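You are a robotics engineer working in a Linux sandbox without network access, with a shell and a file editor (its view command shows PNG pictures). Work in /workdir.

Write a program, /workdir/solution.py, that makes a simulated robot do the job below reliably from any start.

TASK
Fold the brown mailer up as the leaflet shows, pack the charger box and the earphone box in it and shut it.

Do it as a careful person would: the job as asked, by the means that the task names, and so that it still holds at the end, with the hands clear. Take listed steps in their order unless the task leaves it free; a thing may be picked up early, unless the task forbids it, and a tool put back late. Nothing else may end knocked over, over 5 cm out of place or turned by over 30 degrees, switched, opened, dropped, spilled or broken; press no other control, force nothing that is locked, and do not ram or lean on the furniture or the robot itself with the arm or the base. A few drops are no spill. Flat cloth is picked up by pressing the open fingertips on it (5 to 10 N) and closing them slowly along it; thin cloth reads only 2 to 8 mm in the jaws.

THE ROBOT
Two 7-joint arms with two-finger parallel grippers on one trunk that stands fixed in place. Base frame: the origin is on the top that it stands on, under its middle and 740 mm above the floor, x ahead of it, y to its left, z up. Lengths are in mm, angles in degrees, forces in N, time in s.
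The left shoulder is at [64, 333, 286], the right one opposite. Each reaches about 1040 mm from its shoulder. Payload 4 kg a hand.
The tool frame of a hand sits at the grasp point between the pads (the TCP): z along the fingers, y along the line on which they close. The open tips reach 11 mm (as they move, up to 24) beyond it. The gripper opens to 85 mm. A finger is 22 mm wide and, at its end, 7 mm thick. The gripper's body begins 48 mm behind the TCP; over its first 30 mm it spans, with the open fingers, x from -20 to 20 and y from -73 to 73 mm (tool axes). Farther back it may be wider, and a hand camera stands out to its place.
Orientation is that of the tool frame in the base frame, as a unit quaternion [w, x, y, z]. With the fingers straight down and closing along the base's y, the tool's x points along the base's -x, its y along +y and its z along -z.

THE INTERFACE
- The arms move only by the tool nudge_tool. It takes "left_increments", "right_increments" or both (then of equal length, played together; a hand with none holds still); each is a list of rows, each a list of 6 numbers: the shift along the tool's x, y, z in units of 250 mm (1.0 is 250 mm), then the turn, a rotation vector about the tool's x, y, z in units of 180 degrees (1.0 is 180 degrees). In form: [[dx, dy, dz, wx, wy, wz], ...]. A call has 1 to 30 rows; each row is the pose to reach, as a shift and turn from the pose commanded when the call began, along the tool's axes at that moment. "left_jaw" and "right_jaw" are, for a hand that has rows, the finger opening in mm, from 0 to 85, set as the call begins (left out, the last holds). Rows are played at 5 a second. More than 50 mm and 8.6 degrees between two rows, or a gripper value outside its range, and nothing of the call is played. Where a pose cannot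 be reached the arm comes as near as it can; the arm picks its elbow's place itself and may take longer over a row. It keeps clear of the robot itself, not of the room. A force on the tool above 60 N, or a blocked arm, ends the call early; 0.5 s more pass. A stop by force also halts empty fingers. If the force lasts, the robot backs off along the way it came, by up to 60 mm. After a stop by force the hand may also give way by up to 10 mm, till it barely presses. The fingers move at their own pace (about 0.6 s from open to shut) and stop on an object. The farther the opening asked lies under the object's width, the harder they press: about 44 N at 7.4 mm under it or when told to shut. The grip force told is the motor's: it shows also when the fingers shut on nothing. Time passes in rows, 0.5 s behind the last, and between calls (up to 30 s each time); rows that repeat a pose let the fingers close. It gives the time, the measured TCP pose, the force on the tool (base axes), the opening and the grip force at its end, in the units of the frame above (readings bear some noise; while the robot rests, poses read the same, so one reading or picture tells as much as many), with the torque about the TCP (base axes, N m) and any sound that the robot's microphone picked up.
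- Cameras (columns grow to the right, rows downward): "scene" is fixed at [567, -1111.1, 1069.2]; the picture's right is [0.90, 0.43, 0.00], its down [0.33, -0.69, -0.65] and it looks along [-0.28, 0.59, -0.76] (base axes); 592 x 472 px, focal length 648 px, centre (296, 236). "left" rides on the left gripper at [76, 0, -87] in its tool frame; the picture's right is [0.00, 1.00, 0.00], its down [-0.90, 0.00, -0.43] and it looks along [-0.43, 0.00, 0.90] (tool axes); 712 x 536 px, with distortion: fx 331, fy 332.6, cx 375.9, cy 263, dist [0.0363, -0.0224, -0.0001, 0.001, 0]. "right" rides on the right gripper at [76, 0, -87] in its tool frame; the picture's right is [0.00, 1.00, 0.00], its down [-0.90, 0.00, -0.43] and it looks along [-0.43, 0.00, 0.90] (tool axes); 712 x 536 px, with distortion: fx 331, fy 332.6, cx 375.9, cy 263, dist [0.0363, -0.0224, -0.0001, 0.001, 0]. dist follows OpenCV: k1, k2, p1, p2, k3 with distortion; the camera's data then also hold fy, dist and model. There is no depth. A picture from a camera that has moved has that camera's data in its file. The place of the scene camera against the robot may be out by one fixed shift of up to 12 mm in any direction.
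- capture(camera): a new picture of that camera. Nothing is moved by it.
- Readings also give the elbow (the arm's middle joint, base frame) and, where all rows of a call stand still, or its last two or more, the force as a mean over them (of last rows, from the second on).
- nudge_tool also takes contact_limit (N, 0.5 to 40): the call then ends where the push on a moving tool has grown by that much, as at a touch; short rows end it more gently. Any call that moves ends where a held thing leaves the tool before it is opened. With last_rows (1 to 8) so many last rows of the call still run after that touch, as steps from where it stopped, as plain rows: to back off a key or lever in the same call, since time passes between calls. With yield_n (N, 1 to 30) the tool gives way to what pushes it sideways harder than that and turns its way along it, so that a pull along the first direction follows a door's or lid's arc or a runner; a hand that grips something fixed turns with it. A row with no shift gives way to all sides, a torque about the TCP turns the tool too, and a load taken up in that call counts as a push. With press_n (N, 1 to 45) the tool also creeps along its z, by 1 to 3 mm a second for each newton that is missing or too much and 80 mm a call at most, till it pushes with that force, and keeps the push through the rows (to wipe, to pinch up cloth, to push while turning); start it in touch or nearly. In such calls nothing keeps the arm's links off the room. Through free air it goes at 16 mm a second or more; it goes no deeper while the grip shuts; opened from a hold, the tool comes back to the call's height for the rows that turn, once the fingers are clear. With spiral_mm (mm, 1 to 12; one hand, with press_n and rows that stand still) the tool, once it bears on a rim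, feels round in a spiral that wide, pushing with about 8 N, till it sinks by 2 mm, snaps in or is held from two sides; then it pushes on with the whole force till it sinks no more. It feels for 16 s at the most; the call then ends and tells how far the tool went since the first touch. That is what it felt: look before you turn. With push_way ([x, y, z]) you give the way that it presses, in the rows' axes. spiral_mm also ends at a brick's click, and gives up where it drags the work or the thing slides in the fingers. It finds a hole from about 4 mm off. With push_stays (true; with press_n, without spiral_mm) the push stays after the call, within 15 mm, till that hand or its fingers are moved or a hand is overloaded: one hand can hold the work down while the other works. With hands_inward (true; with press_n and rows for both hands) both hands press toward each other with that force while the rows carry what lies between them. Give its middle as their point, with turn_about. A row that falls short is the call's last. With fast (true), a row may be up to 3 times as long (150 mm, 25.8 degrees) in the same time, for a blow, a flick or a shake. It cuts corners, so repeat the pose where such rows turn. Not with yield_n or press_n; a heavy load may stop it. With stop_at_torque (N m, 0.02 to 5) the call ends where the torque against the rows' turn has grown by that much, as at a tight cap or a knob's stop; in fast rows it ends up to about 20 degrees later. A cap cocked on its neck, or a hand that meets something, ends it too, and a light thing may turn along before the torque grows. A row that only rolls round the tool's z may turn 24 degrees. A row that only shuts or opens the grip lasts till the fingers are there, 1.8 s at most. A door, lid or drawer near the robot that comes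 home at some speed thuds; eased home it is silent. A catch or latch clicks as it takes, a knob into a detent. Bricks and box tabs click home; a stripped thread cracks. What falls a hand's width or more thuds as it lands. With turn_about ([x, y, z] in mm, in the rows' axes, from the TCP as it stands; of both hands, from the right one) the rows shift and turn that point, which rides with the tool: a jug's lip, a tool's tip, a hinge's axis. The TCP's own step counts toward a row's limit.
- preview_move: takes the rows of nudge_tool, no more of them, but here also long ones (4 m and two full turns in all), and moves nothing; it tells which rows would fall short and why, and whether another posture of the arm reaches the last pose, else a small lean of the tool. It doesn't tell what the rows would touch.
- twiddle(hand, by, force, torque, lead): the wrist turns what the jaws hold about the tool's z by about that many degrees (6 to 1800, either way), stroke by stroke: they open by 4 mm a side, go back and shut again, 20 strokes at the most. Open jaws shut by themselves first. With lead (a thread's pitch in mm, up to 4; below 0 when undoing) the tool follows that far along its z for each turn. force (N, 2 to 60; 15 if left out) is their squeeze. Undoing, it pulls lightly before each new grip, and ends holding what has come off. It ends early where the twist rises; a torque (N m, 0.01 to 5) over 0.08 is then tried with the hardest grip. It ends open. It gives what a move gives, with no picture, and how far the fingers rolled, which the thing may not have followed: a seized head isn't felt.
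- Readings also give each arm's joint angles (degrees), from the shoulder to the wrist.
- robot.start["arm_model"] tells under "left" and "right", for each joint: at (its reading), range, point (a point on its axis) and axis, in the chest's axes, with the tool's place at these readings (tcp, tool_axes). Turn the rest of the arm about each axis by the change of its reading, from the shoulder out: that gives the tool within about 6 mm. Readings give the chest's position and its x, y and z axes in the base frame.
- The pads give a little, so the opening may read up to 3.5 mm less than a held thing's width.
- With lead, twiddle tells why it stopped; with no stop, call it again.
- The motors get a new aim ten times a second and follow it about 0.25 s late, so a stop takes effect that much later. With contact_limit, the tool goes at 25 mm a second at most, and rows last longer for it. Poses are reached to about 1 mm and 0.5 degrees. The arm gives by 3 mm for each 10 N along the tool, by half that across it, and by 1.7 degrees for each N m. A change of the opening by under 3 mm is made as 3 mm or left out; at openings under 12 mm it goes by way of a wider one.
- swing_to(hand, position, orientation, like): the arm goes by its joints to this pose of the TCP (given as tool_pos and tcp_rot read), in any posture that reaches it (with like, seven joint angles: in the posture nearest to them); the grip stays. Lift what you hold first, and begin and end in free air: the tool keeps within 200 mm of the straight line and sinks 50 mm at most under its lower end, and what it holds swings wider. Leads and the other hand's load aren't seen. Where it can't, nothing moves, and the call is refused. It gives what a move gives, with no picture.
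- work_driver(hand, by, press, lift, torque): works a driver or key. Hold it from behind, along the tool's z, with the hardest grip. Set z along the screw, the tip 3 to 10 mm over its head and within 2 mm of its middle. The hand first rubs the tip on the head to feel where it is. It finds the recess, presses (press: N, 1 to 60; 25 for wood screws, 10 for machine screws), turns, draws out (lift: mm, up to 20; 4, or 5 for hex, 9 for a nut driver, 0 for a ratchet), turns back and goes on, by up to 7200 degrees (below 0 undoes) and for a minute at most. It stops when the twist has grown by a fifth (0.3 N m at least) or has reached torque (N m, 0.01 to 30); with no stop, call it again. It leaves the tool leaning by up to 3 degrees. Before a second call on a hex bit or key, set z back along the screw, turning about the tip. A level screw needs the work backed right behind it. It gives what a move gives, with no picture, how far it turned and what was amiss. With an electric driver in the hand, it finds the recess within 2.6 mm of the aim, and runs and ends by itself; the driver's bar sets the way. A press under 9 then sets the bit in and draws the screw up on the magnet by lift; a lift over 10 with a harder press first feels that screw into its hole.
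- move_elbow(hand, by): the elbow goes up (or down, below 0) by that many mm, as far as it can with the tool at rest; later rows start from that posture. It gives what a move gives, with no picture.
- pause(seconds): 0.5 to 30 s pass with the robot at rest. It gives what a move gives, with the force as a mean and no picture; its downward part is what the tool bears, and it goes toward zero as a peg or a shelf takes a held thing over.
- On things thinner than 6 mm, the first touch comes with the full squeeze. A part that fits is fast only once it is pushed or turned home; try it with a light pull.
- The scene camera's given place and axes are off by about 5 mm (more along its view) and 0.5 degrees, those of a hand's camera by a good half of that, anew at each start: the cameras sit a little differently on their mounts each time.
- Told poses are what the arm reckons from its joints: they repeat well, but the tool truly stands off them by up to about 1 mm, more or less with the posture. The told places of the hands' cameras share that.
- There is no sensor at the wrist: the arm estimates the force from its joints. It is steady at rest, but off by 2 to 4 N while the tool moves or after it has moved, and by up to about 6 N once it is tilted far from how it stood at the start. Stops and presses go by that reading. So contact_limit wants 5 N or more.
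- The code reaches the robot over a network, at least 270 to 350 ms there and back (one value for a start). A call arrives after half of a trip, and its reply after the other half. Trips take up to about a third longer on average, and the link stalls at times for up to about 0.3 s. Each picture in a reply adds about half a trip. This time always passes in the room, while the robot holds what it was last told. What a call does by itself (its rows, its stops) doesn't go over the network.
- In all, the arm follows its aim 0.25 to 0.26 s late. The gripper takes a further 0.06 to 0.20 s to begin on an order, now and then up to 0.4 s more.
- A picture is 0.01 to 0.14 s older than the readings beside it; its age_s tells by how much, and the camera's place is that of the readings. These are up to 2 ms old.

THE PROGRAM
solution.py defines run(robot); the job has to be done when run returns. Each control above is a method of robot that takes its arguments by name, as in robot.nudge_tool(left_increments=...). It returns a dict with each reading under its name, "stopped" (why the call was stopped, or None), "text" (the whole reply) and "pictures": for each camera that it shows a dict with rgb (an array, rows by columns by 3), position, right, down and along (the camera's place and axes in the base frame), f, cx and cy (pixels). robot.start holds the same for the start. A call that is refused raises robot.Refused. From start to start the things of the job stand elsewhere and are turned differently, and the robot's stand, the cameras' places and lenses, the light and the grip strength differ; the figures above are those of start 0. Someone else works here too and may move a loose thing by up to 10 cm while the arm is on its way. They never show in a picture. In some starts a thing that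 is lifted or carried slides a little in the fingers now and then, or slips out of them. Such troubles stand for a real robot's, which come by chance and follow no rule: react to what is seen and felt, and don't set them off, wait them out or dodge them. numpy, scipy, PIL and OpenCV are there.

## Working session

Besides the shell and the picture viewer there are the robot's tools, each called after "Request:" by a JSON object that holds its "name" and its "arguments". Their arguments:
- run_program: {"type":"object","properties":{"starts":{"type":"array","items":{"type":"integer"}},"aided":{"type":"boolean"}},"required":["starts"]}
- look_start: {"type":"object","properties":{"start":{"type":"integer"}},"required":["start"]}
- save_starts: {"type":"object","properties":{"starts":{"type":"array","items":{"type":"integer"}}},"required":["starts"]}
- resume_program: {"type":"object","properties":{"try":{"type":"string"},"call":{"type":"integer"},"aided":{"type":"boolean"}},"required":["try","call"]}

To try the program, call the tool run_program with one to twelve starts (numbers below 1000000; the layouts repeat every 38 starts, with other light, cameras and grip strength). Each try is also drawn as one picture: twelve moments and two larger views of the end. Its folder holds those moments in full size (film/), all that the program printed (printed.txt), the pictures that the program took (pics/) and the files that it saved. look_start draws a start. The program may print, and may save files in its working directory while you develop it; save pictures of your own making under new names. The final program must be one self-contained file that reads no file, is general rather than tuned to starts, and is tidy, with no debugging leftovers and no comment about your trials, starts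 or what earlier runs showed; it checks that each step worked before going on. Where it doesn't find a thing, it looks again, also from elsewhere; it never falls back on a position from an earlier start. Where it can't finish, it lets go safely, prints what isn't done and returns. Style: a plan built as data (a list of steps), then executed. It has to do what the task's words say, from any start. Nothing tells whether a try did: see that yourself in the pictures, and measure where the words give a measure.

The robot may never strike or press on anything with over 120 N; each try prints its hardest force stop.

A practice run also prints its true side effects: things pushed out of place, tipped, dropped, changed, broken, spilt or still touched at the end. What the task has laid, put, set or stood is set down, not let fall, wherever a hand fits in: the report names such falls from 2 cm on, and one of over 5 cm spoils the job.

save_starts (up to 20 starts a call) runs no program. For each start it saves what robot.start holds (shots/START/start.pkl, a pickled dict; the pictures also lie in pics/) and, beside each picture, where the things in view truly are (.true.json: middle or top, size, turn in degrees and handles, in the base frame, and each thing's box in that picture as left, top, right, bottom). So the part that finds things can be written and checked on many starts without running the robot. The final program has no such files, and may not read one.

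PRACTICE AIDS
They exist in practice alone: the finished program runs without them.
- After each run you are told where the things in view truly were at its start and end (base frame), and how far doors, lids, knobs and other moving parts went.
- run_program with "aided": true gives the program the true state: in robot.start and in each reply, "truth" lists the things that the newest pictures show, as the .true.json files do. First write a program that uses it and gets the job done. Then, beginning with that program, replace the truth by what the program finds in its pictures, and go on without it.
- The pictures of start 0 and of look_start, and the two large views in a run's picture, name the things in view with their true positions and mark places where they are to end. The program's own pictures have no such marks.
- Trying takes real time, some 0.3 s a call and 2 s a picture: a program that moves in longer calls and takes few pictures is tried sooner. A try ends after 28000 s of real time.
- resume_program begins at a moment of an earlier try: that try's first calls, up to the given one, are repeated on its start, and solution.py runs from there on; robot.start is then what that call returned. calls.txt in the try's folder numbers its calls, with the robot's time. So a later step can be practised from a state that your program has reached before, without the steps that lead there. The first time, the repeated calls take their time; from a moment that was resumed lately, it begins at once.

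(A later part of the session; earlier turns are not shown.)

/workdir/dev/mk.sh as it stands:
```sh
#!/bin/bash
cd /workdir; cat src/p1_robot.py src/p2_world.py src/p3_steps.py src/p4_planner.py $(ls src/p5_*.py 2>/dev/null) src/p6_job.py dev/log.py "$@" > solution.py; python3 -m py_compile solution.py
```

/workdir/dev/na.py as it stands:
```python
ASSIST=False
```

```bash
cd /workdir; cat runs/048_start81/log.txt | sed 's/ M[-0-9].*//' | cut -c1-220
```

```text
  #1 5s nudge L20 g85.1 l[0 -1 -1] r[0 0 0]
  #2 7s nudge L5 g85.1 l[1 0 0] r[0 0 0]
  #3 12s nudge R20 g85.1 l[1 0 0] r[0 0 0]
  #4 14s nudge R8 g85.1 l[1 0 0] r[-1 0 0]
done [23.4 21.   4.9 86.7 -1.7 72.5  1.9] [ 483.1 -175.8  249.9   20.1    0.1    0.1   85. ] elbow off 3
  #5 17s nudge R7 g85.1 l[1 0 0] r[0 1 2]
done [ 52.1  15.9 -10.4  84.9   3.   79.4  -2.6] [271.1  33.9 300.1  60.   -0.1   0.1  85. ] elbow off 21
  #6 21s nudge R9 g85.1 l[1 0 0] r[-1 1 1]
  #7 23s nudge R7 g85.1 l[1 0 0] r[-2 0 0]
  #8 26s nudge R7 g85.1 l[1 0 0] r[0 2 -1]
   SWING right [-75.6  -2.9   0.  119.7   6.1  63.1  -6.8] -> [-64.   -2.1  14.8 118.8   1.3  62.8  -1.4] [-0.3  0.1  0.3] 30.4 None
done [-64.   -2.1  14.8 118.8   1.3  62.8  -1.4] [ 108.7 -597.5  231.4  -79.4    0.5    0.6   85. ] elbow off 9
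  #10 32s nudge R3 g85.1 l[1 0 0] r[0 0 1]
done [-66.3  14.8  17.9  96.3  -4.8  69.8   5.3] [ 129.9 -724.6  249.   -80.    -0.1   -0.1   85. ] elbow off 21
  #11 35s nudge R8 g85.1 l[1 0 0] r[0 0 2]
  #12 37s nudge R6 g85.1 l[1 0 0] r[0 0 0]
  #13 40s nudge R9 g85.1 l[2 0 0] r[0 -1 0]
  #14 41s move_  l[2 0 0] r[0 0 1]
done [ 20.8  18.2 -38.6  95.1  12.1  70.5 -12.1] [318.1 -24.1 251.4  49.9  -0.4  -0.3  85. ] elbow off 69
```

```bash
cd /workdir; rm -f /tmp/outlook_*.pkl; grep -n "side\b\|step.name\|\.sets" dev/fake.py | head; (time python3 dev/fake.py 2 blind) 2>&1 | tail -32 | cut -c1-160
```

```text
98:    if getattr(J,'step',None): R.w.folds={**R.w.folds,**J.step.sets}
 557   88    view left [448.4 414.  140.9 120.    0.   30.    0. ] 2s
 558   88 == left wing
 558   89  room 30.0 left hold [ 52.  -56.5  26.    0.   24.    0.   34. ] way [-135.9  103.   116.    90.   -28.     0.     0. ]
 567   89  work
 586   89    view left [450.5 415.1 215.1 -30.   21.2  21.2   0. ] 2s
 587   89 == right wing
 587   89    drag left [  0.  -56.5  26.  180.  -24.   -0.   34. ] [ 360.  320. -630.]
 607   90  room 26.7 left hold [-52.  -56.5  26.  180.   -0.   -0.   34. ] way [135.9 105.  116.    0.   45.    0.    0. ]
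 635   90  work
 660   90    view left [364.5 459.7 210.3 180.    0.   30.    0. ] 4s
 661   90 == charger box
 664   90  room [ -16.5  -31.8    2.2   30.    29.    28.  -574.5 -591.6 -553.4 -292.3 -273.6 -315.3]
 690   91    in hand [0. 0. 0. 0. 0. 0. 0.] [0. 0. 0. 0. 0. 0. 0.] 0.0
 690   91  work
 711   91    view left [443.3 368.3 171.9 150.   21.2  21.2   0. ] 6s
 712   91 == earphone box
 712   95    drag right [  0.  -56.5  26.    0.  -24.   -0.   34. ] [ 320.  280. -660.]
 730   96  room [-126.6 -124.  -125.5    3.5    4.8    5.1   12.7   13.2   12.7  -61.   -68.9  -44.4]
 749   97    in hand [0. 0. 0. 0. 0. 0. 0.] [-0.  0.  0.  0.  0.  0.  0.] 0.0
 750   97  work
 767   97    view right [386.6 227.2  97.2 150.   21.2 -21.2  58. ] 7s
 768   97 == shut
 768   97  room 19.1 right hold [ 50.   69.6  42.  270.   32.9  19.    0. ] way [ 41.5  57.4 196.6   0.  -14.    8.   60. ]
 783   97  work
 793   97    short -0.0
 813   98    view right [385.7 203.1 216.5  90.   10.6 -10.6  60. ] 2s
The mailer is folded, packed and shut.
 818   98 END calls 255 pics 95

real	1m38.310s
user	1m30.102s
sys	0m7.753s
```

```bash
cd /workdir; dev/mk.sh dev/na.py dev/h.py
```

```text
(no output)
```

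Request:
{"name": "run_program", "arguments": {"starts": [116,119,132,118,126,120,127,143,146,124], "aided": true}}

```text
start 116: the program ran to its end; ended at 1045 s after 430 calls; force stops 0; side effects: none; picture: runs/049_start116/film.png
truly, at the start (base frame, mm): brown mailer middle [239.0, 397.0, 2.0], turned -151.0 degrees; charger box middle [516.0, 734.0, 10.0], turned 68.0 degrees; brown mailer inside top [240.0, 394.0, 3.0], turned -151.0 degrees; earphone box middle [0.0, 170.0, 9.0], turned 25.0 degrees; mailer leaflet middle [406.0, 46.0, 133.0], turned -153.0 degrees; brown mailer tuck flap middle [364.0, 173.0, 2.0], turned to -0.0 degrees (shut 90.0, open 0.0); brown mailer lid middle [324.0, 245.0, 2.0], turned to -0.0 degrees (shut 90.0, open 0.0); brown mailer left inner wall middle [412.0, 495.0, 2.0], turned to 0.0 degrees (shut 90.0, open 0.0); brown mailer right lid wing middle [228.0, 191.0, 2.0], turned to 0.0 degrees (shut 90.0, open 0.0); brown mailer left wall top middle [382.0, 478.0, 2.0], turned to 0.0 degrees (shut 90.0, open 0.0); brown mailer left outer wall middle [352.0, 461.0, 2.0], turned to -0.0 degrees (shut 90.0, open 0.0); brown mailer left back ear middle [386.0, 380.0, 2.0], turned to 0.0 degrees (shut 90.0, open 0.0); brown mailer left front ear middle [301.0, 532.0, 2.0], turned to -0.0 degrees (shut 90.0, open 0.0); brown mailer left lid wing middle [420.0, 299.0, 2.0], turned to 0.0 degrees (shut 90.0, open 0.0); brown mailer back wall middle [282.0, 320.0, 2.0], turned to -0.0 degrees (shut 90.0, open 0.0); brown mailer right back ear middle [176.0, 263.0, 2.0], turned to 0.0 degrees (shut 90.0, open 0.0)
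truly, at the end (base frame, mm): brown mailer middle [344.0, 268.0, 2.0], turned 58.0 degrees; charger box middle [365.0, 311.0, 13.0], turned 149.0 degrees; brown mailer right back ear middle [368.0, 366.0, 31.0], turned to 89.5 degrees (shut 90.0, open 0.0); brown mailer right wall top middle [394.0, 349.0, 64.0], turned to 92.6 degrees (shut 90.0, open 0.0); brown mailer back wall middle [297.0, 298.0, 33.0], turned to 91.1 degrees (shut 90.0, open 0.0); mailer leaflet middle [406.0, 46.0, 133.0], turned -153.0 degrees; brown mailer right lid wing middle [389.0, 342.0, 39.0], turned to 92.7 degrees (shut 90.0, open 0.0); brown mailer right outer wall middle [396.0, 352.0, 33.0], turned to 89.6 degrees (shut 90.0, open 0.0); brown mailer right inner wall middle [392.0, 346.0, 33.0], turned to 86.8 degrees (shut 90.0, open 0.0); brown mailer left wall top middle [294.0, 187.0, 64.0], turned to 92.6 degrees (shut 90.0, open 0.0); brown mailer left outer wall middle [293.0, 185.0, 33.0], turned to 89.6 degrees (shut 90.0, open 0.0); brown mailer lid middle [344.0, 269.0, 62.0], turned to 91.3 degrees (shut 90.0, open 0.0); brown mailer left inner wall middle [296.0, 191.0, 33.0], turned to 86.7 degrees (shut 90.0, open 0.0); brown mailer front wall middle [393.0, 239.0, 33.0], turned to 89.3 degrees (shut 90.0, open 0.0)
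truly, parts that move: brown mailer tuck flap turns from 90 (shut) to 0 (open) degrees: -0 at the start, -0 to 108 on the way, 88.3 at the end; brown mailer lid turns from 90 (shut) to 0 (open) degrees: -0 at the start, -3 to 91.3 on the way, 91.3 at the end; brown mailer left inner wall turns from 90 (shut) to 0 (open) degrees: 0 at the start, -0.1 to 107.1 on the way, 86.7 at the end; brown mailer right lid wing turns from 90 (shut) to 0 (open) degrees: 0 at the start, 0 to 156.1 on the way, 92.7 at the end; brown mailer left wall top turns from 90 (shut) to 0 (open) degrees: 0 at the start, -0.5 to 98.7 on the way, 92.6 at the end; brown mailer left outer wall turns from 90 (shut) to 0 (open) degrees: -0 at the start, -0.1 to 89.9 on the way, 89.6 at the end; brown mailer left back ear turns from 90 (shut) to 0 (open) degrees: 0 at the start, -44.5 to 161.3 on the way, 89.5 at the end; brown mailer left front ear turns from 90 (shut) to 0 (open) degrees: -0 at the start, -27.9 to 155.4 on the way, 89.5 at the end
The mailer is folded, packed and shut.

start 119: the program ran to its end; ended at 908 s after 387 calls; force stops 0; side effects: none; picture: runs/049_start119/film.png
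truly, at the start (base frame, mm): brown mailer middle [166.0, -28.0, 2.0], turned 92.0 degrees; charger box middle [210.0, -335.0, 10.0], turned -141.0 degrees; brown mailer inside top [162.0, -28.0, 3.0], turned 92.0 degrees; earphone box middle [13.0, 224.0, 9.0], turned -137.0 degrees; brown mailer front wall middle [254.0, -25.0, 2.0], turned to 0.0 degrees (shut 90.0, open 0.0); brown mailer right front ear middle [249.0, 95.0, 2.0], turned to -0.0 degrees (shut 90.0, open 0.0); brown mailer left front ear middle [257.0, -145.0, 2.0], turned to -0.0 degrees (shut 90.0, open 0.0)
truly, at the end (base frame, mm): brown mailer middle [200.0, 400.0, 2.0], turned 104.0 degrees; charger box middle [239.0, -641.0, 10.0], turned 30.0 degrees; brown mailer inside top [196.0, 399.0, 3.0], turned 104.0 degrees; earphone box middle [81.0, -600.0, 9.0], turned 180.0 degrees; brown mailer right lid wing middle [120.0, 494.0, 120.0], turned to 8.5 degrees (shut 90.0, open 0.0); brown mailer left lid wing middle [171.0, 279.0, 120.0], turned to 0.1 degrees (shut 90.0, open 0.0); brown mailer right wall top middle [166.0, 535.0, 54.0], turned to 37.8 degrees (shut 90.0, open 0.0); brown mailer right inner wall middle [173.0, 507.0, 69.0], turned to 69.0 degrees (shut 90.0, open 0.0); brown mailer tuck flap middle [162.0, 391.0, 195.0], turned to 43.0 degrees (shut 90.0, open 0.0); brown mailer left inner wall middle [248.0, 207.0, 3.0], turned to 0.5 degrees (shut 90.0, open 0.0); brown mailer right outer wall middle [170.0, 515.0, 26.0], turned to 50.7 degrees (shut 90.0, open 0.0); brown mailer right back ear middle [145.0, 485.0, 32.0], turned to 89.0 degrees (shut 90.0, open 0.0); brown mailer left wall top middle [240.0, 241.0, 2.0], turned to 0.4 degrees (shut 90.0, open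 0.0); brown mailer lid middle [144.0, 386.0, 119.0], turned to 0.8 degrees (shut 90.0, open 0.0); brown mailer left back ear middle [161.0, 270.0, 31.0], turned to -30.6 degrees (shut 90.0, open 0.0); brown mailer right front ear middle [206.0, 502.0, 32.0], turned to 86.6 degrees (shut 90.0, open 0.0)
truly, parts that move: brown mailer front wall turns from 90 (shut) to 0 (open) degrees: 0 at the start, 0 to 150.2 on the way, 89.9 at the end; brown mailer right front ear turns from 90 (shut) to 0 (open) degrees: -0 at the start, -41.8 to 153 on the way, 86.6 at the end; brown mailer left front ear turns from 90 (shut) to 0 (open) degrees: -0 at the start, -41.8 to -0 on the way, -20.4 at the end; brown mailer right outer wall turns from 90 (shut) to 0 (open) degrees: -0 at the start, -0 to 90.4 on the way, 50.7 at the end; brown mailer right wall top turns from 90 (shut) to 0 (open) degrees: 0 at the start, 0 to 69.6 on the way, 37.8 at the end; brown mailer right inner wall turns from 90 (shut) to 0 (open) degrees: 0 at the start, 0 to 117.9 on the way, 69 at the end; brown mailer right back ear turns from 90 (shut) to 0 (open) degrees: 0 at the start, -62.4 to 157.3 on the way, 89 at the end; brown mailer back wall turns from 90 (shut) to 0 (open) degrees: -0 at the start, -0.1 to 157.3 on the way, 89.1 at the end
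Stopped: it didn't stay so.  Not done: right inner wall, left back ear, left front ear, left outer wall, left inner wall, left wing, right wing, charger box, earphone box, shut

start 132: the program ran to its end; ended at 50 s after 21 calls; force stops 0; side effects: none; picture: runs/049_start132/film.png
truly, at the start (base frame, mm): brown mailer middle [299.0, -380.0, 2.0], turned -68.0 degrees; charger box middle [95.0, -81.0, 10.0], turned -129.0 degrees; brown mailer inside top [302.0, -379.0, 3.0], turned -68.0 degrees; earphone box middle [552.0, -504.0, 9.0], turned 109.0 degrees; mailer leaflet middle [519.0, -75.0, 133.0], turned -39.0 degrees; brown mailer left lid wing middle [418.0, -212.0, 2.0], turned to 0.0 degrees (shut 90.0, open 0.0); brown mailer left back ear middle [333.0, -237.0, 2.0], turned to 0.0 degrees (shut 90.0, open 0.0); brown mailer right back ear middle [424.0, -458.0, 2.0], turned to -0.0 degrees (shut 90.0, open 0.0); brown mailer right outer wall middle [348.0, -501.0, 2.0], turned to 0.0 degrees (shut 90.0, open 0.0); brown mailer right wall top middle [361.0, -533.0, 2.0], turned to -0.0 degrees (shut 90.0, open 0.0); brown mailer tuck flap middle [536.0, -283.0, 2.0], turned to -0.0 degrees (shut 90.0, open 0.0); brown mailer right inner wall middle [374.0, -565.0, 2.0], turned to -0.0 degrees (shut 90.0, open 0.0); brown mailer lid middle [460.0, -314.0, 2.0], turned to -0.0 degrees (shut 90.0, open 0.0); brown mailer right lid wing middle [502.0, -416.0, 2.0], turned to 0.0 degrees (shut 90.0, open 0.0); brown mailer right front ear middle [264.0, -524.0, 2.0], turned to 0.0 degrees (shut 90.0, open 0.0); brown mailer back wall middle [380.0, -347.0, 2.0], turned to -0.0 degrees (shut 90.0, open 0.0)
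truly, at the end (base frame, mm): brown mailer middle [299.0, -380.0, 2.0], turned -68.0 degrees; charger box middle [95.0, -81.0, 10.0], turned -129.0 degrees; brown mailer inside top [302.0, -379.0, 3.0], turned -68.0 degrees; earphone box middle [552.0, -504.0, 9.0], turned 109.0 degrees; brown mailer left wall top middle [236.0, -228.0, 2.0], turned to -0.0 degrees (shut 90.0, open 0.0); brown mailer left outer wall middle [249.0, -260.0, 2.0], turned to -0.0 degrees (shut 90.0, open 0.0); brown mailer left inner wall middle [223.0, -196.0, 2.0], turned to -0.0 degrees (shut 90.0, open 0.0); brown mailer left front ear middle [173.0, -302.0, 2.0], turned to -0.0 degrees (shut 90.0, open 0.0); brown mailer left back ear middle [333.0, -237.0, 2.0], turned to 0.0 degrees (shut 90.0, open 0.0); brown mailer front wall middle [217.0, -414.0, 2.0], turned to 0.0 degrees (shut 90.0, open 0.0); brown mailer back wall middle [380.0, -347.0, 2.0], turned to -0.0 degrees (shut 90.0, open 0.0); brown mailer left lid wing middle [418.0, -212.0, 2.0], turned to 0.0 degrees (shut 90.0, open 0.0); brown mailer lid middle [460.0, -314.0, 2.0], turned to -0.0 degrees (shut 90.0, open 0.0); mailer leaflet middle [519.0, -75.0, 133.0], turned -39.0 degrees; brown mailer right outer wall middle [348.0, -501.0, 2.0], turned to 0.0 degrees (shut 90.0, open 0.0); brown mailer right front ear middle [264.0, -524.0, 2.0], turned to 0.0 degrees (shut 90.0, open 0.0)
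truly, parts that move: brown mailer left lid wing turns from 90 (shut) to 0 (open) degrees: 0 at the start, 0 to 0 on the way, 0 at the end; brown mailer left back ear turns from 90 (shut) to 0 (open) degrees: 0 at the start, 0 to 0 on the way, 0 at the end; brown mailer right back ear turns from 90 (shut) to 0 (open) degrees: -0 at the start, -0 to -0 on the way, -0 at the end; brown mailer right outer wall turns from 90 (shut) to 0 (open) degrees: 0 at the start, 0 to 0 on the way, 0 at the end; brown mailer right wall top turns from 90 (shut) to 0 (open) degrees: -0 at the start, -0 to -0 on the way, -0 at the end; brown mailer tuck flap turns from 90 (shut) to 0 (open) degrees: -0 at the start, -0 to -0 on the way, -0 at the end; brown mailer right inner wall turns from 90 (shut) to 0 (open) degrees: -0 at the start, -0 to -0 on the way, -0 at the end; brown mailer lid turns from 90 (shut) to 0 (open) degrees: -0 at the start, -0 to -0 on the way, -0 at the end
Stopped: the left hand didn't get through: the left hand couldn't reach that far.  Not done: the whole job

start 118: the program ran to its end; ended at 1087 s after 452 calls; force stops 1, the hardest at 62 N; side effects: none; picture: runs/049_start118/film.png
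truly, at the start (base frame, mm): brown mailer middle [231.0, 289.0, 2.0], turned 59.0 degrees; charger box middle [160.0, -120.0, 10.0], turned 135.0 degrees; brown mailer inside top [228.0, 291.0, 3.0], turned 59.0 degrees; earphone box middle [89.0, 605.0, 9.0], turned -93.0 degrees; brown mailer left front ear middle [243.0, 142.0, 2.0], turned to -0.0 degrees (shut 90.0, open 0.0); brown mailer front wall middle [306.0, 244.0, 2.0], turned to 0.0 degrees (shut 90.0, open 0.0); brown mailer left wall top middle [146.0, 148.0, 2.0], turned to 0.0 degrees (shut 90.0, open 0.0); brown mailer left outer wall middle [164.0, 178.0, 2.0], turned to -0.0 degrees (shut 90.0, open 0.0); brown mailer left inner wall middle [128.0, 119.0, 2.0], turned to 0.0 degrees (shut 90.0, open 0.0); brown mailer right front ear middle [368.0, 347.0, 2.0], turned to -0.0 degrees (shut 90.0, open 0.0)
truly, at the end (base frame, mm): brown mailer middle [263.0, 33.0, 2.0], turned 174.0 degrees; brown mailer back wall middle [257.0, -22.0, 33.0], turned to 91.0 degrees (shut 90.0, open 0.0); brown mailer left wall top middle [358.0, 23.0, 64.0], turned to 93.2 degrees (shut 90.0, open 0.0); brown mailer left front ear middle [361.0, 55.0, 32.0], turned to 89.5 degrees (shut 90.0, open 0.0); brown mailer front wall middle [269.0, 90.0, 33.0], turned to 89.4 degrees (shut 90.0, open 0.0); brown mailer left lid wing middle [349.0, 23.0, 39.0], turned to 90.8 degrees (shut 90.0, open 0.0); brown mailer tuck flap middle [269.0, 87.0, 32.0], turned to 88.2 degrees (shut 90.0, open 0.0); brown mailer lid middle [263.0, 33.0, 62.0], turned to 91.4 degrees (shut 90.0, open 0.0); brown mailer left outer wall middle [361.0, 23.0, 33.0], turned to 89.6 degrees (shut 90.0, open 0.0); brown mailer left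 inner wall middle [354.0, 24.0, 33.0], turned to 86.1 degrees (shut 90.0, open 0.0); brown mailer right wall top middle [169.0, 43.0, 64.0], turned to 92.4 degrees (shut 90.0, open 0.0)
truly, parts that move: brown mailer left front ear turns from 90 (shut) to 0 (open) degrees: -0 at the start, -27.9 to 155 on the way, 89.5 at the end; brown mailer front wall turns from 90 (shut) to 0 (open) degrees: 0 at the start, 0 to 146.8 on the way, 89.4 at the end; brown mailer left wall top turns from 90 (shut) to 0 (open) degrees: 0 at the start, -1 to 99.1 on the way, 93.2 at the end; brown mailer left outer wall turns from 90 (shut) to 0 (open) degrees: -0 at the start, -0.1 to 90.4 on the way, 89.6 at the end; brown mailer left inner wall turns from 90 (shut) to 0 (open) degrees: 0 at the start, 0 to 108.8 on the way, 86.1 at the end; brown mailer right front ear turns from 90 (shut) to 0 (open) degrees: -0 at the start, -27.9 to 153.8 on the way, 89.5 at the end; brown mailer right back ear turns from 90 (shut) to 0 (open) degrees: 0 at the start, -45.8 to 157.3 on the way, 89.5 at the end; brown mailer right lid wing turns from 90 (shut) to 0 (open) degrees: 0 at the start, 0 to 153.7 on the way, 90.8 at the end
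The mailer is folded, packed and shut.

start 126: the program ran to its end; ended at 1057 s after 451 calls; force stops 0; side effects: none; picture: runs/049_start126/film.png
truly, at the start (base frame, mm): brown mailer middle [231.0, 245.0, 2.0], turned 55.0 degrees; charger box middle [119.0, -56.0, 10.0], turned 114.0 degrees; brown mailer inside top [227.0, 247.0, 3.0], turned 55.0 degrees; earphone box middle [73.0, 760.0, 9.0], turned -111.0 degrees; brown mailer left front ear middle [232.0, 97.0, 2.0], turned to -0.0 degrees (shut 90.0, open 0.0); brown mailer front wall middle [302.0, 194.0, 2.0], turned to 0.0 degrees (shut 90.0, open 0.0); brown mailer right inner wall middle [345.0, 408.0, 2.0], turned to 0.0 degrees (shut 90.0, open 0.0); brown mailer left outer wall middle [155.0, 139.0, 2.0], turned to -0.0 degrees (shut 90.0, open 0.0); brown mailer left wall top middle [135.0, 110.0, 2.0], turned to 0.0 degrees (shut 90.0, open 0.0); brown mailer left inner wall middle [116.0, 82.0, 2.0], turned to 0.0 degrees (shut 90.0, open 0.0); brown mailer right wall top middle [326.0, 380.0, 2.0], turned to 0.0 degrees (shut 90.0, open 0.0); brown mailer right front ear middle [371.0, 293.0, 2.0], turned to -0.0 degrees (shut 90.0, open 0.0); brown mailer right outer wall middle [306.0, 351.0, 2.0], turned to -0.0 degrees (shut 90.0, open 0.0); brown mailer right back ear middle [229.0, 393.0, 2.0], turned to 0.0 degrees (shut 90.0, open 0.0); brown mailer left back ear middle [91.0, 197.0, 2.0], turned to 0.0 degrees (shut 90.0, open 0.0)
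truly, at the end (base frame, mm): brown mailer left wall top middle [336.0, -145.0, 64.0], turned to 93.3 degrees (shut 90.0, open 0.0); brown mailer left lid wing middle [328.0, -142.0, 39.0], turned to 90.9 degrees (shut 90.0, open 0.0); brown mailer left outer wall middle [339.0, -146.0, 33.0], turned to 89.6 degrees (shut 90.0, open 0.0); brown mailer left inner wall middle [333.0, -143.0, 33.0], turned to 86.1 degrees (shut 90.0, open 0.0); brown mailer back wall middle [226.0, -148.0, 33.0], turned to 90.9 degrees (shut 90.0, open 0.0); brown mailer front wall middle [281.0, -49.0, 33.0], turned to 89.5 degrees (shut 90.0, open 0.0); brown mailer tuck flap middle [279.0, -52.0, 32.0], turned to 88.1 degrees (shut 90.0, open 0.0); brown mailer right front ear middle [185.0, -25.0, 32.0], turned to 89.5 degrees (shut 90.0, open 0.0); brown mailer right wall top middle [170.0, -52.0, 64.0], turned to 92.5 degrees (shut 90.0, open 0.0); brown mailer left front ear middle [352.0, -117.0, 32.0], turned to 89.5 degrees (shut 90.0, open 0.0); brown mailer lid middle [253.0, -99.0, 62.0], turned to 91.5 degrees (shut 90.0, open 0.0); brown mailer right lid wing middle [177.0, -57.0, 39.0], turned to 90.2 degrees (shut 90.0, open 0.0); brown mailer right outer wall middle [167.0, -51.0, 33.0], turned to 89.6 degrees (shut 90.0, open 0.0); brown mailer right inner wall middle [173.0, -54.0, 33.0], turned to 86.9 degrees (shut 90.0, open 0.0)
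truly, parts that move: brown mailer left front ear turns from 90 (shut) to 0 (open) degrees: -0 at the start, -36.1 to 152.4 on the way, 89.5 at the end; brown mailer front wall turns from 90 (shut) to 0 (open) degrees: 0 at the start, 0 to 148.9 on the way, 89.5 at the end; brown mailer right inner wall turns from 90 (shut) to 0 (open) degrees: 0 at the start, 0 to 109.5 on the way, 86.9 at the end; brown mailer left outer wall turns from 90 (shut) to 0 (open) degrees: -0 at the start, -0 to 90.4 on the way, 89.6 at the end; brown mailer left wall top turns from 90 (shut) to 0 (open) degrees: 0 at the start, -1.1 to 99 on the way, 93.3 at the end; brown mailer left inner wall turns from 90 (shut) to 0 (open) degrees: 0 at the start, 0 to 106.8 on the way, 86.1 at the end; brown mailer right wall top turns from 90 (shut) to 0 (open) degrees: 0 at the start, 0 to 98.7 on the way, 92.5 at the end; brown mailer right front ear turns from 90 (shut) to 0 (open) degrees: -0 at the start, -36.1 to 152.9 on the way, 89.5 at the end
The mailer is folded, packed and shut.

start 120: the program ran to its end; ended at 1053 s after 440 calls; force stops 0; side effects: none; picture: runs/049_start120/film.png
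truly, at the start (base frame, mm): brown mailer middle [224.0, 64.0, 2.0], turned 57.0 degrees; charger box middle [19.0, -229.0, 10.0], turned 14.0 degrees; brown mailer inside top [220.0, 67.0, 3.0], turned 57.0 degrees; earphone box middle [182.0, 334.0, 9.0], turned 122.0 degrees; brown mailer front wall middle [297.0, 17.0, 2.0], turned to 0.0 degrees (shut 90.0, open 0.0); brown mailer right front ear middle [362.0, 118.0, 2.0], turned to -0.0 degrees (shut 90.0, open 0.0); brown mailer left front ear middle [231.0, -83.0, 2.0], turned to -0.0 degrees (shut 90.0, open 0.0); brown mailer right outer wall middle [295.0, 174.0, 2.0], turned to -0.0 degrees (shut 90.0, open 0.0); brown mailer right wall top middle [314.0, 203.0, 2.0], turned to 0.0 degrees (shut 90.0, open 0.0); brown mailer left outer wall middle [153.0, -45.0, 2.0], turned to -0.0 degrees (shut 90.0, open 0.0); brown mailer right inner wall middle [332.0, 232.0, 2.0], turned to 0.0 degrees (shut 90.0, open 0.0); brown mailer left wall top middle [134.0, -74.0, 2.0], turned to 0.0 degrees (shut 90.0, open 0.0); brown mailer back wall middle [150.0, 112.0, 2.0], turned to -0.0 degrees (shut 90.0, open 0.0); brown mailer right back ear middle [216.0, 212.0, 2.0], turned to 0.0 degrees (shut 90.0, open 0.0); brown mailer left inner wall middle [115.0, -103.0, 2.0], turned to 0.0 degrees (shut 90.0, open 0.0); brown mailer left back ear middle [86.0, 11.0, 2.0], turned to 0.0 degrees (shut 90.0, open 0.0)
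truly, at the end (base frame, mm): brown mailer middle [253.0, -100.0, 2.0], turned 153.0 degrees; brown mailer left wall top middle [338.0, -143.0, 64.0], turned to 93.4 degrees (shut 90.0, open 0.0); brown mailer left lid wing middle [330.0, -140.0, 39.0], turned to 91.0 degrees (shut 90.0, open 0.0); brown mailer left outer wall middle [341.0, -145.0, 33.0], turned to 89.6 degrees (shut 90.0, open 0.0); brown mailer left inner wall middle [335.0, -141.0, 33.0], turned to 86.0 degrees (shut 90.0, open 0.0); brown mailer back wall middle [228.0, -150.0, 33.0], turned to 90.9 degrees (shut 90.0, open 0.0); brown mailer front wall middle [279.0, -49.0, 33.0], turned to 89.5 degrees (shut 90.0, open 0.0); brown mailer tuck flap middle [278.0, -52.0, 32.0], turned to 88.3 degrees (shut 90.0, open 0.0); brown mailer right wall top middle [168.0, -57.0, 64.0], turned to 92.5 degrees (shut 90.0, open 0.0); brown mailer lid middle [253.0, -100.0, 62.0], turned to 91.3 degrees (shut 90.0, open 0.0); brown mailer left front ear middle [352.0, -115.0, 32.0], turned to 89.5 degrees (shut 90.0, open 0.0); brown mailer right outer wall middle [165.0, -55.0, 33.0], turned to 89.6 degrees (shut 90.0, open 0.0); brown mailer right inner wall middle [172.0, -58.0, 33.0], turned to 86.8 degrees (shut 90.0, open 0.0)
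truly, parts that move: brown mailer front wall turns from 90 (shut) to 0 (open) degrees: 0 at the start, 0 to 152 on the way, 89.5 at the end; brown mailer right front ear turns from 90 (shut) to 0 (open) degrees: -0 at the start, -48.4 to 155 on the way, 89.5 at the end; brown mailer left front ear turns from 90 (shut) to 0 (open) degrees: -0 at the start, -48.4 to 156.1 on the way, 89.5 at the end; brown mailer right outer wall turns from 90 (shut) to 0 (open) degrees: -0 at the start, -1.5 to 90.4 on the way, 89.6 at the end; brown mailer right wall top turns from 90 (shut) to 0 (open) degrees: 0 at the start, 0 to 99 on the way, 92.5 at the end; brown mailer left outer wall turns from 90 (shut) to 0 (open) degrees: -0 at the start, -0 to 90.4 on the way, 89.6 at the end; brown mailer right inner wall turns from 90 (shut) to 0 (open) degrees: 0 at the start, 0 to 108 on the way, 86.8 at the end; brown mailer left wall top turns from 90 (shut) to 0 (open) degrees: 0 at the start, -1 to 98.9 on the way, 93.4 at the end
The mailer is folded, packed and shut.

start 127: the program ran to its end; ended at 1037 s after 447 calls; force stops 0; side effects: none; picture: runs/049_start127/film.png
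truly, at the start (base frame, mm): brown mailer middle [143.0, 152.0, 2.0], turned -104.0 degrees; charger box middle [61.0, 560.0, 10.0], turned 131.0 degrees; brown mailer inside top [147.0, 151.0, 3.0], turned -104.0 degrees; earphone box middle [293.0, -124.0, 9.0], turned 126.0 degrees; brown mailer tuck flap middle [393.0, 91.0, 2.0], turned to -0.0 degrees (shut 90.0, open 0.0); brown mailer lid middle [312.0, 110.0, 2.0], turned to -0.0 degrees (shut 90.0, open 0.0); brown mailer right lid wing middle [287.0, 3.0, 2.0], turned to 0.0 degrees (shut 90.0, open 0.0); mailer leaflet middle [547.0, 234.0, 133.0], turned -89.0 degrees; brown mailer left lid wing middle [339.0, 217.0, 2.0], turned to 0.0 degrees (shut 90.0, open 0.0); brown mailer back wall middle [229.0, 131.0, 2.0], turned to -0.0 degrees (shut 90.0, open 0.0); brown mailer right back ear middle [199.0, 15.0, 2.0], turned to 0.0 degrees (shut 90.0, open 0.0); brown mailer left back ear middle [255.0, 248.0, 2.0], turned to 0.0 degrees (shut 90.0, open 0.0); brown mailer right outer wall middle [112.0, 25.0, 2.0], turned to -0.0 degrees (shut 90.0, open 0.0); brown mailer right wall top middle [104.0, -9.0, 2.0], turned to 0.0 degrees (shut 90.0, open 0.0); brown mailer left outer wall middle [174.0, 278.0, 2.0], turned to -0.0 degrees (shut 90.0, open 0.0); brown mailer right inner wall middle [96.0, -42.0, 2.0], turned to 0.0 degrees (shut 90.0, open 0.0)
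truly, at the end (base frame, mm): brown mailer middle [374.0, -234.0, 2.0], turned 124.0 degrees; mailer leaflet middle [547.0, 234.0, 133.0], turned -89.0 degrees; brown mailer right wall top middle [320.0, -156.0, 64.0], turned to 92.4 degrees (shut 90.0, open 0.0); brown mailer right front ear middle [347.0, -138.0, 32.0], turned to 89.5 degrees (shut 90.0, open 0.0); brown mailer right outer wall middle [318.0, -153.0, 33.0], turned to 89.6 degrees (shut 90.0, open 0.0); brown mailer right lid wing middle [324.0, -164.0, 39.0], turned to 91.2 degrees (shut 90.0, open 0.0); brown mailer right inner wall middle [322.0, -159.0, 33.0], turned to 86.9 degrees (shut 90.0, open 0.0); brown mailer left wall top middle [428.0, -313.0, 64.0], turned to 93.7 degrees (shut 90.0, open 0.0); brown mailer back wall middle [328.0, -266.0, 33.0], turned to 90.9 degrees (shut 90.0, open 0.0); brown mailer left lid wing middle [422.0, -307.0, 39.0], turned to 90.4 degrees (shut 90.0, open 0.0); brown mailer left outer wall middle [430.0, -316.0, 33.0], turned to 89.6 degrees (shut 90.0, open 0.0); brown mailer left inner wall middle [426.0, -310.0, 33.0], turned to 85.6 degrees (shut 90.0, open 0.0); brown mailer lid middle [374.0, -235.0, 62.0], turned to 91.5 degrees (shut 90.0, open 0.0); brown mailer front wall middle [421.0, -202.0, 33.0], turned to 89.3 degrees (shut 90.0, open 0.0); brown mailer tuck flap middle [418.0, -204.0, 32.0], turned to 88.1 degrees (shut 90.0, open 0.0)
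truly, parts that move: brown mailer tuck flap turns from 90 (shut) to 0 (open) degrees: -0 at the start, -0 to 106.6 on the way, 88.1 at the end; brown mailer lid turns from 90 (shut) to 0 (open) degrees: -0 at the start, -2 to 91.5 on the way, 91.5 at the end; brown mailer right lid wing turns from 90 (shut) to 0 (open) degrees: 0 at the start, 0 to 153.6 on the way, 91.2 at the end; brown mailer left lid wing turns from 90 (shut) to 0 (open) degrees: 0 at the start, 0 to 152.9 on the way, 90.4 at the end; brown mailer back wall turns from 90 (shut) to 0 (open) degrees: -0 at the start, -0.1 to 151.6 on the way, 90.9 at the end; brown mailer right back ear turns from 90 (shut) to 0 (open) degrees: 0 at the start, -22.2 to 154.6 on the way, 89.5 at the end; brown mailer left back ear turns from 90 (shut) to 0 (open) degrees: 0 at the start, -42.6 to 155.4 on the way, 89.5 at the end; brown mailer right outer wall turns from 90 (shut) to 0 (open) degrees: -0 at the start, -0 to 90.4 on the way, 89.6 at the end
The mailer is folded, packed and shut.

start 143: the program ran to its end; ended at 1028 s after 429 calls; force stops 0; side effects: none; picture: runs/049_start143/film.png
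truly, at the start (base frame, mm): brown mailer middle [225.0, -241.0, 2.0], turned 53.0 degrees; charger box middle [16.0, 129.0, 10.0], turned -28.0 degrees; brown mailer inside top [222.0, -239.0, 3.0], turned 53.0 degrees; earphone box middle [212.0, -519.0, 9.0], turned -175.0 degrees; mailer leaflet middle [566.0, -86.0, 133.0], turned -91.0 degrees; brown mailer right inner wall middle [346.0, -83.0, 2.0], turned to 0.0 degrees (shut 90.0, open 0.0); brown mailer right wall top middle [325.0, -110.0, 2.0], turned to 0.0 degrees (shut 90.0, open 0.0); brown mailer right front ear middle [367.0, -199.0, 2.0], turned to -0.0 degrees (shut 90.0, open 0.0); brown mailer left front ear middle [221.0, -389.0, 2.0], turned to -0.0 degrees (shut 90.0, open 0.0); brown mailer right outer wall middle [304.0, -138.0, 2.0], turned to -0.0 degrees (shut 90.0, open 0.0); brown mailer front wall middle [294.0, -295.0, 2.0], turned to 0.0 degrees (shut 90.0, open 0.0); brown mailer right back ear middle [229.0, -93.0, 2.0], turned to 0.0 degrees (shut 90.0, open 0.0)
truly, at the end (base frame, mm): brown mailer middle [341.0, -281.0, 2.0], turned 87.0 degrees; brown mailer left wall top middle [335.0, -376.0, 64.0], turned to 93.5 degrees (shut 90.0, open 0.0); brown mailer left outer wall middle [335.0, -379.0, 33.0], turned to 89.6 degrees (shut 90.0, open 0.0); brown mailer left lid wing middle [334.0, -368.0, 39.0], turned to 89.0 degrees (shut 90.0, open 0.0); brown mailer lid middle [340.0, -281.0, 62.0], turned to 91.4 degrees (shut 90.0, open 0.0); brown mailer back wall middle [285.0, -278.0, 33.0], turned to 91.0 degrees (shut 90.0, open 0.0); brown mailer right back ear middle [316.0, -184.0, 31.0], turned to 89.5 degrees (shut 90.0, open 0.0); brown mailer right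 outer wall middle [347.0, -183.0, 33.0], turned to 89.6 degrees (shut 90.0, open 0.0)
truly, parts that move: brown mailer right inner wall turns from 90 (shut) to 0 (open) degrees: 0 at the start, 0 to 109.5 on the way, 86.2 at the end; brown mailer right wall top turns from 90 (shut) to 0 (open) degrees: 0 at the start, 0 to 99 on the way, 93.2 at the end; brown mailer right front ear turns from 90 (shut) to 0 (open) degrees: -0 at the start, -25.1 to 157 on the way, 89.5 at the end; brown mailer left front ear turns from 90 (shut) to 0 (open) degrees: -0 at the start, -25.1 to 153.9 on the way, 89.5 at the end; brown mailer right outer wall turns from 90 (shut) to 0 (open) degrees: -0 at the start, -0 to 90.4 on the way, 89.6 at the end; brown mailer front wall turns from 90 (shut) to 0 (open) degrees: 0 at the start, 0 to 145.5 on the way, 89.3 at the end; brown mailer right back ear turns from 90 (shut) to 0 (open) degrees: 0 at the start, -25.3 to 154 on the way, 89.5 at the end; brown mailer right lid wing turns from 90 (shut) to 0 (open) degrees: 0 at the start, 0 to 154.8 on the way, 91.5 at the end
The mailer is folded, packed and shut.

start 146: the program ran to its end; ended at 1004 s after 423 calls; force stops 0; side effects: none; picture: runs/049_start146/film.png
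truly, at the start (base frame, mm): brown mailer middle [171.0, 32.0, 2.0], turned 50.0 degrees; charger box middle [197.0, -376.0, 10.0], turned -17.0 degrees; brown mailer inside top [168.0, 35.0, 3.0], turned 50.0 degrees; brown mailer right inner wall middle [298.0, 185.0, 2.0], turned to 0.0 degrees (shut 90.0, open 0.0); brown mailer right wall top middle [276.0, 159.0, 2.0], turned to 0.0 degrees (shut 90.0, open 0.0); brown mailer right front ear middle [314.0, 69.0, 2.0], turned to -0.0 degrees (shut 90.0, open 0.0); brown mailer right outer wall middle [254.0, 132.0, 2.0], turned to -0.0 degrees (shut 90.0, open 0.0); brown mailer front wall middle [238.0, -24.0, 2.0], turned to 0.0 degrees (shut 90.0, open 0.0); brown mailer right back ear middle [181.0, 180.0, 2.0], turned to 0.0 degrees (shut 90.0, open 0.0); brown mailer left front ear middle [161.0, -116.0, 2.0], turned to -0.0 degrees (shut 90.0, open 0.0)
truly, at the end (base frame, mm): brown mailer middle [244.0, -8.0, 2.0], turned 26.0 degrees; brown mailer right back ear middle [316.0, 61.0, 31.0], turned to 89.5 degrees (shut 90.0, open 0.0); brown mailer right wall top middle [330.0, 33.0, 64.0], turned to 92.8 degrees (shut 90.0, open 0.0); brown mailer front wall middle [269.0, -59.0, 33.0], turned to 89.2 degrees (shut 90.0, open 0.0); brown mailer tuck flap middle [268.0, -57.0, 32.0], turned to 88.4 degrees (shut 90.0, open 0.0); brown mailer right outer wall middle [333.0, 35.0, 33.0], turned to 89.6 degrees (shut 90.0, open 0.0); brown mailer right inner wall middle [326.0, 32.0, 33.0], turned to 86.6 degrees (shut 90.0, open 0.0); brown mailer left wall top middle [158.0, -50.0, 64.0], turned to 93.7 degrees (shut 90.0, open 0.0); brown mailer back wall middle [220.0, 42.0, 33.0], turned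 to 91.2 degrees (shut 90.0, open 0.0); brown mailer lid middle [244.0, -8.0, 62.0], turned to 91.2 degrees (shut 90.0, open 0.0); brown mailer left lid wing middle [165.0, -45.0, 39.0], turned to 89.6 degrees (shut 90.0, open 0.0); brown mailer left inner wall middle [162.0, -48.0, 33.0], turned to 85.7 degrees (shut 90.0, open 0.0); brown mailer left outer wall middle [155.0, -51.0, 33.0], turned to 89.6 degrees (shut 90.0, open 0.0)
truly, parts that move: brown mailer right inner wall turns from 90 (shut) to 0 (open) degrees: 0 at the start, 0 to 109.3 on the way, 86.6 at the end; brown mailer right wall top turns from 90 (shut) to 0 (open) degrees: 0 at the start, 0 to 99.1 on the way, 92.8 at the end; brown mailer right front ear turns from 90 (shut) to 0 (open) degrees: -0 at the start, -30 to 154.8 on the way, 89.5 at the end; brown mailer right outer wall turns from 90 (shut) to 0 (open) degrees: -0 at the start, -0.8 to 90.4 on the way, 89.6 at the end; brown mailer front wall turns from 90 (shut) to 0 (open) degrees: 0 at the start, 0 to 147.5 on the way, 89.2 at the end; brown mailer right back ear turns from 90 (shut) to 0 (open) degrees: 0 at the start, -48 to 155.9 on the way, 89.5 at the end; brown mailer left front ear turns from 90 (shut) to 0 (open) degrees: -0 at the start, -30 to 158.6 on the way, 89.5 at the end; brown mailer left outer wall turns from 90 (shut) to 0 (open) degrees: -0 at the start, -0 to 90.4 on the way, 89.6 at the end
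The mailer is folded, packed and shut.

start 124: the program ran to its end; ended at 981 s after 414 calls; force stops 0; side effects: none; picture: runs/049_start124/film.png
truly, at the start (base frame, mm): brown mailer middle [255.0, -416.0, 2.0], turned -65.0 degrees; charger box middle [160.0, -51.0, 10.0], turned 81.0 degrees; brown mailer inside top [259.0, -414.0, 3.0], turned -65.0 degrees; earphone box middle [495.0, -569.0, 9.0], turned -77.0 degrees; brown mailer right inner wall middle [340.0, -596.0, 2.0], turned to 0.0 degrees (shut 90.0, open 0.0); brown mailer right wall top middle [326.0, -565.0, 2.0], turned to 0.0 degrees (shut 90.0, open 0.0); brown mailer right back ear middle [385.0, -487.0, 2.0], turned to 0.0 degrees (shut 90.0, open 0.0); brown mailer right outer wall middle [311.0, -533.0, 2.0], turned to -0.0 degrees (shut 90.0, open 0.0); mailer leaflet middle [565.0, -147.0, 133.0], turned -41.0 degrees; brown mailer right lid wing middle [460.0, -440.0, 2.0], turned to 0.0 degrees (shut 90.0, open 0.0); brown mailer right front ear middle [228.0, -561.0, 2.0], turned to -0.0 degrees (shut 90.0, open 0.0); brown mailer left lid wing middle [366.0, -241.0, 2.0], turned to 0.0 degrees (shut 90.0, open 0.0); brown mailer back wall middle [335.0, -378.0, 2.0], turned to -0.0 degrees (shut 90.0, open 0.0); brown mailer lid middle [413.0, -341.0, 2.0], turned to -0.0 degrees (shut 90.0, open 0.0); brown mailer left back ear middle [282.0, -270.0, 2.0], turned to 0.0 degrees (shut 90.0, open 0.0); brown mailer front wall middle [176.0, -453.0, 2.0], turned to 0.0 degrees (shut 90.0, open 0.0)
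truly, at the end (base frame, mm): brown mailer middle [375.0, -318.0, 2.0], turned 86.0 degrees; brown mailer left wall top middle [368.0, -413.0, 64.0], turned to 92.8 degrees (shut 90.0, open 0.0); brown mailer left outer wall middle [368.0, -416.0, 33.0], turned to 89.6 degrees (shut 90.0, open 0.0); brown mailer left lid wing middle [368.0, -404.0, 39.0], turned to 90.8 degrees (shut 90.0, open 0.0); brown mailer back wall middle [319.0, -314.0, 33.0], turned to 90.9 degrees (shut 90.0, open 0.0); brown mailer lid middle [375.0, -318.0, 62.0], turned to 91.5 degrees (shut 90.0, open 0.0); brown mailer right wall top middle [382.0, -223.0, 64.0], turned to 92.9 degrees (shut 90.0, open 0.0); brown mailer right back ear middle [352.0, -221.0, 31.0], turned to 89.5 degrees (shut 90.0, open 0.0); brown mailer right outer wall middle [383.0, -220.0, 33.0], turned to 89.6 degrees (shut 90.0, open 0.0); brown mailer right inner wall middle [382.0, -227.0, 33.0], turned to 86.5 degrees (shut 90.0, open 0.0); brown mailer front wall middle [432.0, -322.0, 33.0], turned to 89.3 degrees (shut 90.0, open 0.0); mailer leaflet middle [565.0, -147.0, 133.0], turned -41.0 degrees
truly, parts that move: brown mailer right inner wall turns from 90 (shut) to 0 (open) degrees: 0 at the start, 0 to 109.1 on the way, 86.5 at the end; brown mailer right wall top turns from 90 (shut) to 0 (open) degrees: 0 at the start, 0 to 99.1 on the way, 92.9 at the end; brown mailer right back ear turns from 90 (shut) to 0 (open) degrees: 0 at the start, -54.7 to 154.7 on the way, 89.5 at the end; brown mailer right outer wall turns from 90 (shut) to 0 (open) degrees: -0 at the start, -0 to 90.4 on the way, 89.6 at the end; brown mailer right lid wing turns from 90 (shut) to 0 (open) degrees: 0 at the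 start, 0 to 154.6 on the way, 91.2 at the end; brown mailer right front ear turns from 90 (shut) to 0 (open) degrees: -0 at the start, -13.5 to 156 on the way, 89.5 at the end; brown mailer left lid wing turns from 90 (shut) to 0 (open) degrees: 0 at the start, 0 to 153.7 on the way, 90.8 at the end; brown mailer back wall turns from 90 (shut) to 0 (open) degrees: -0 at the start, -0.1 to 154.9 on the way, 90.9 at the end
The mailer is folded, packed and shut.
```

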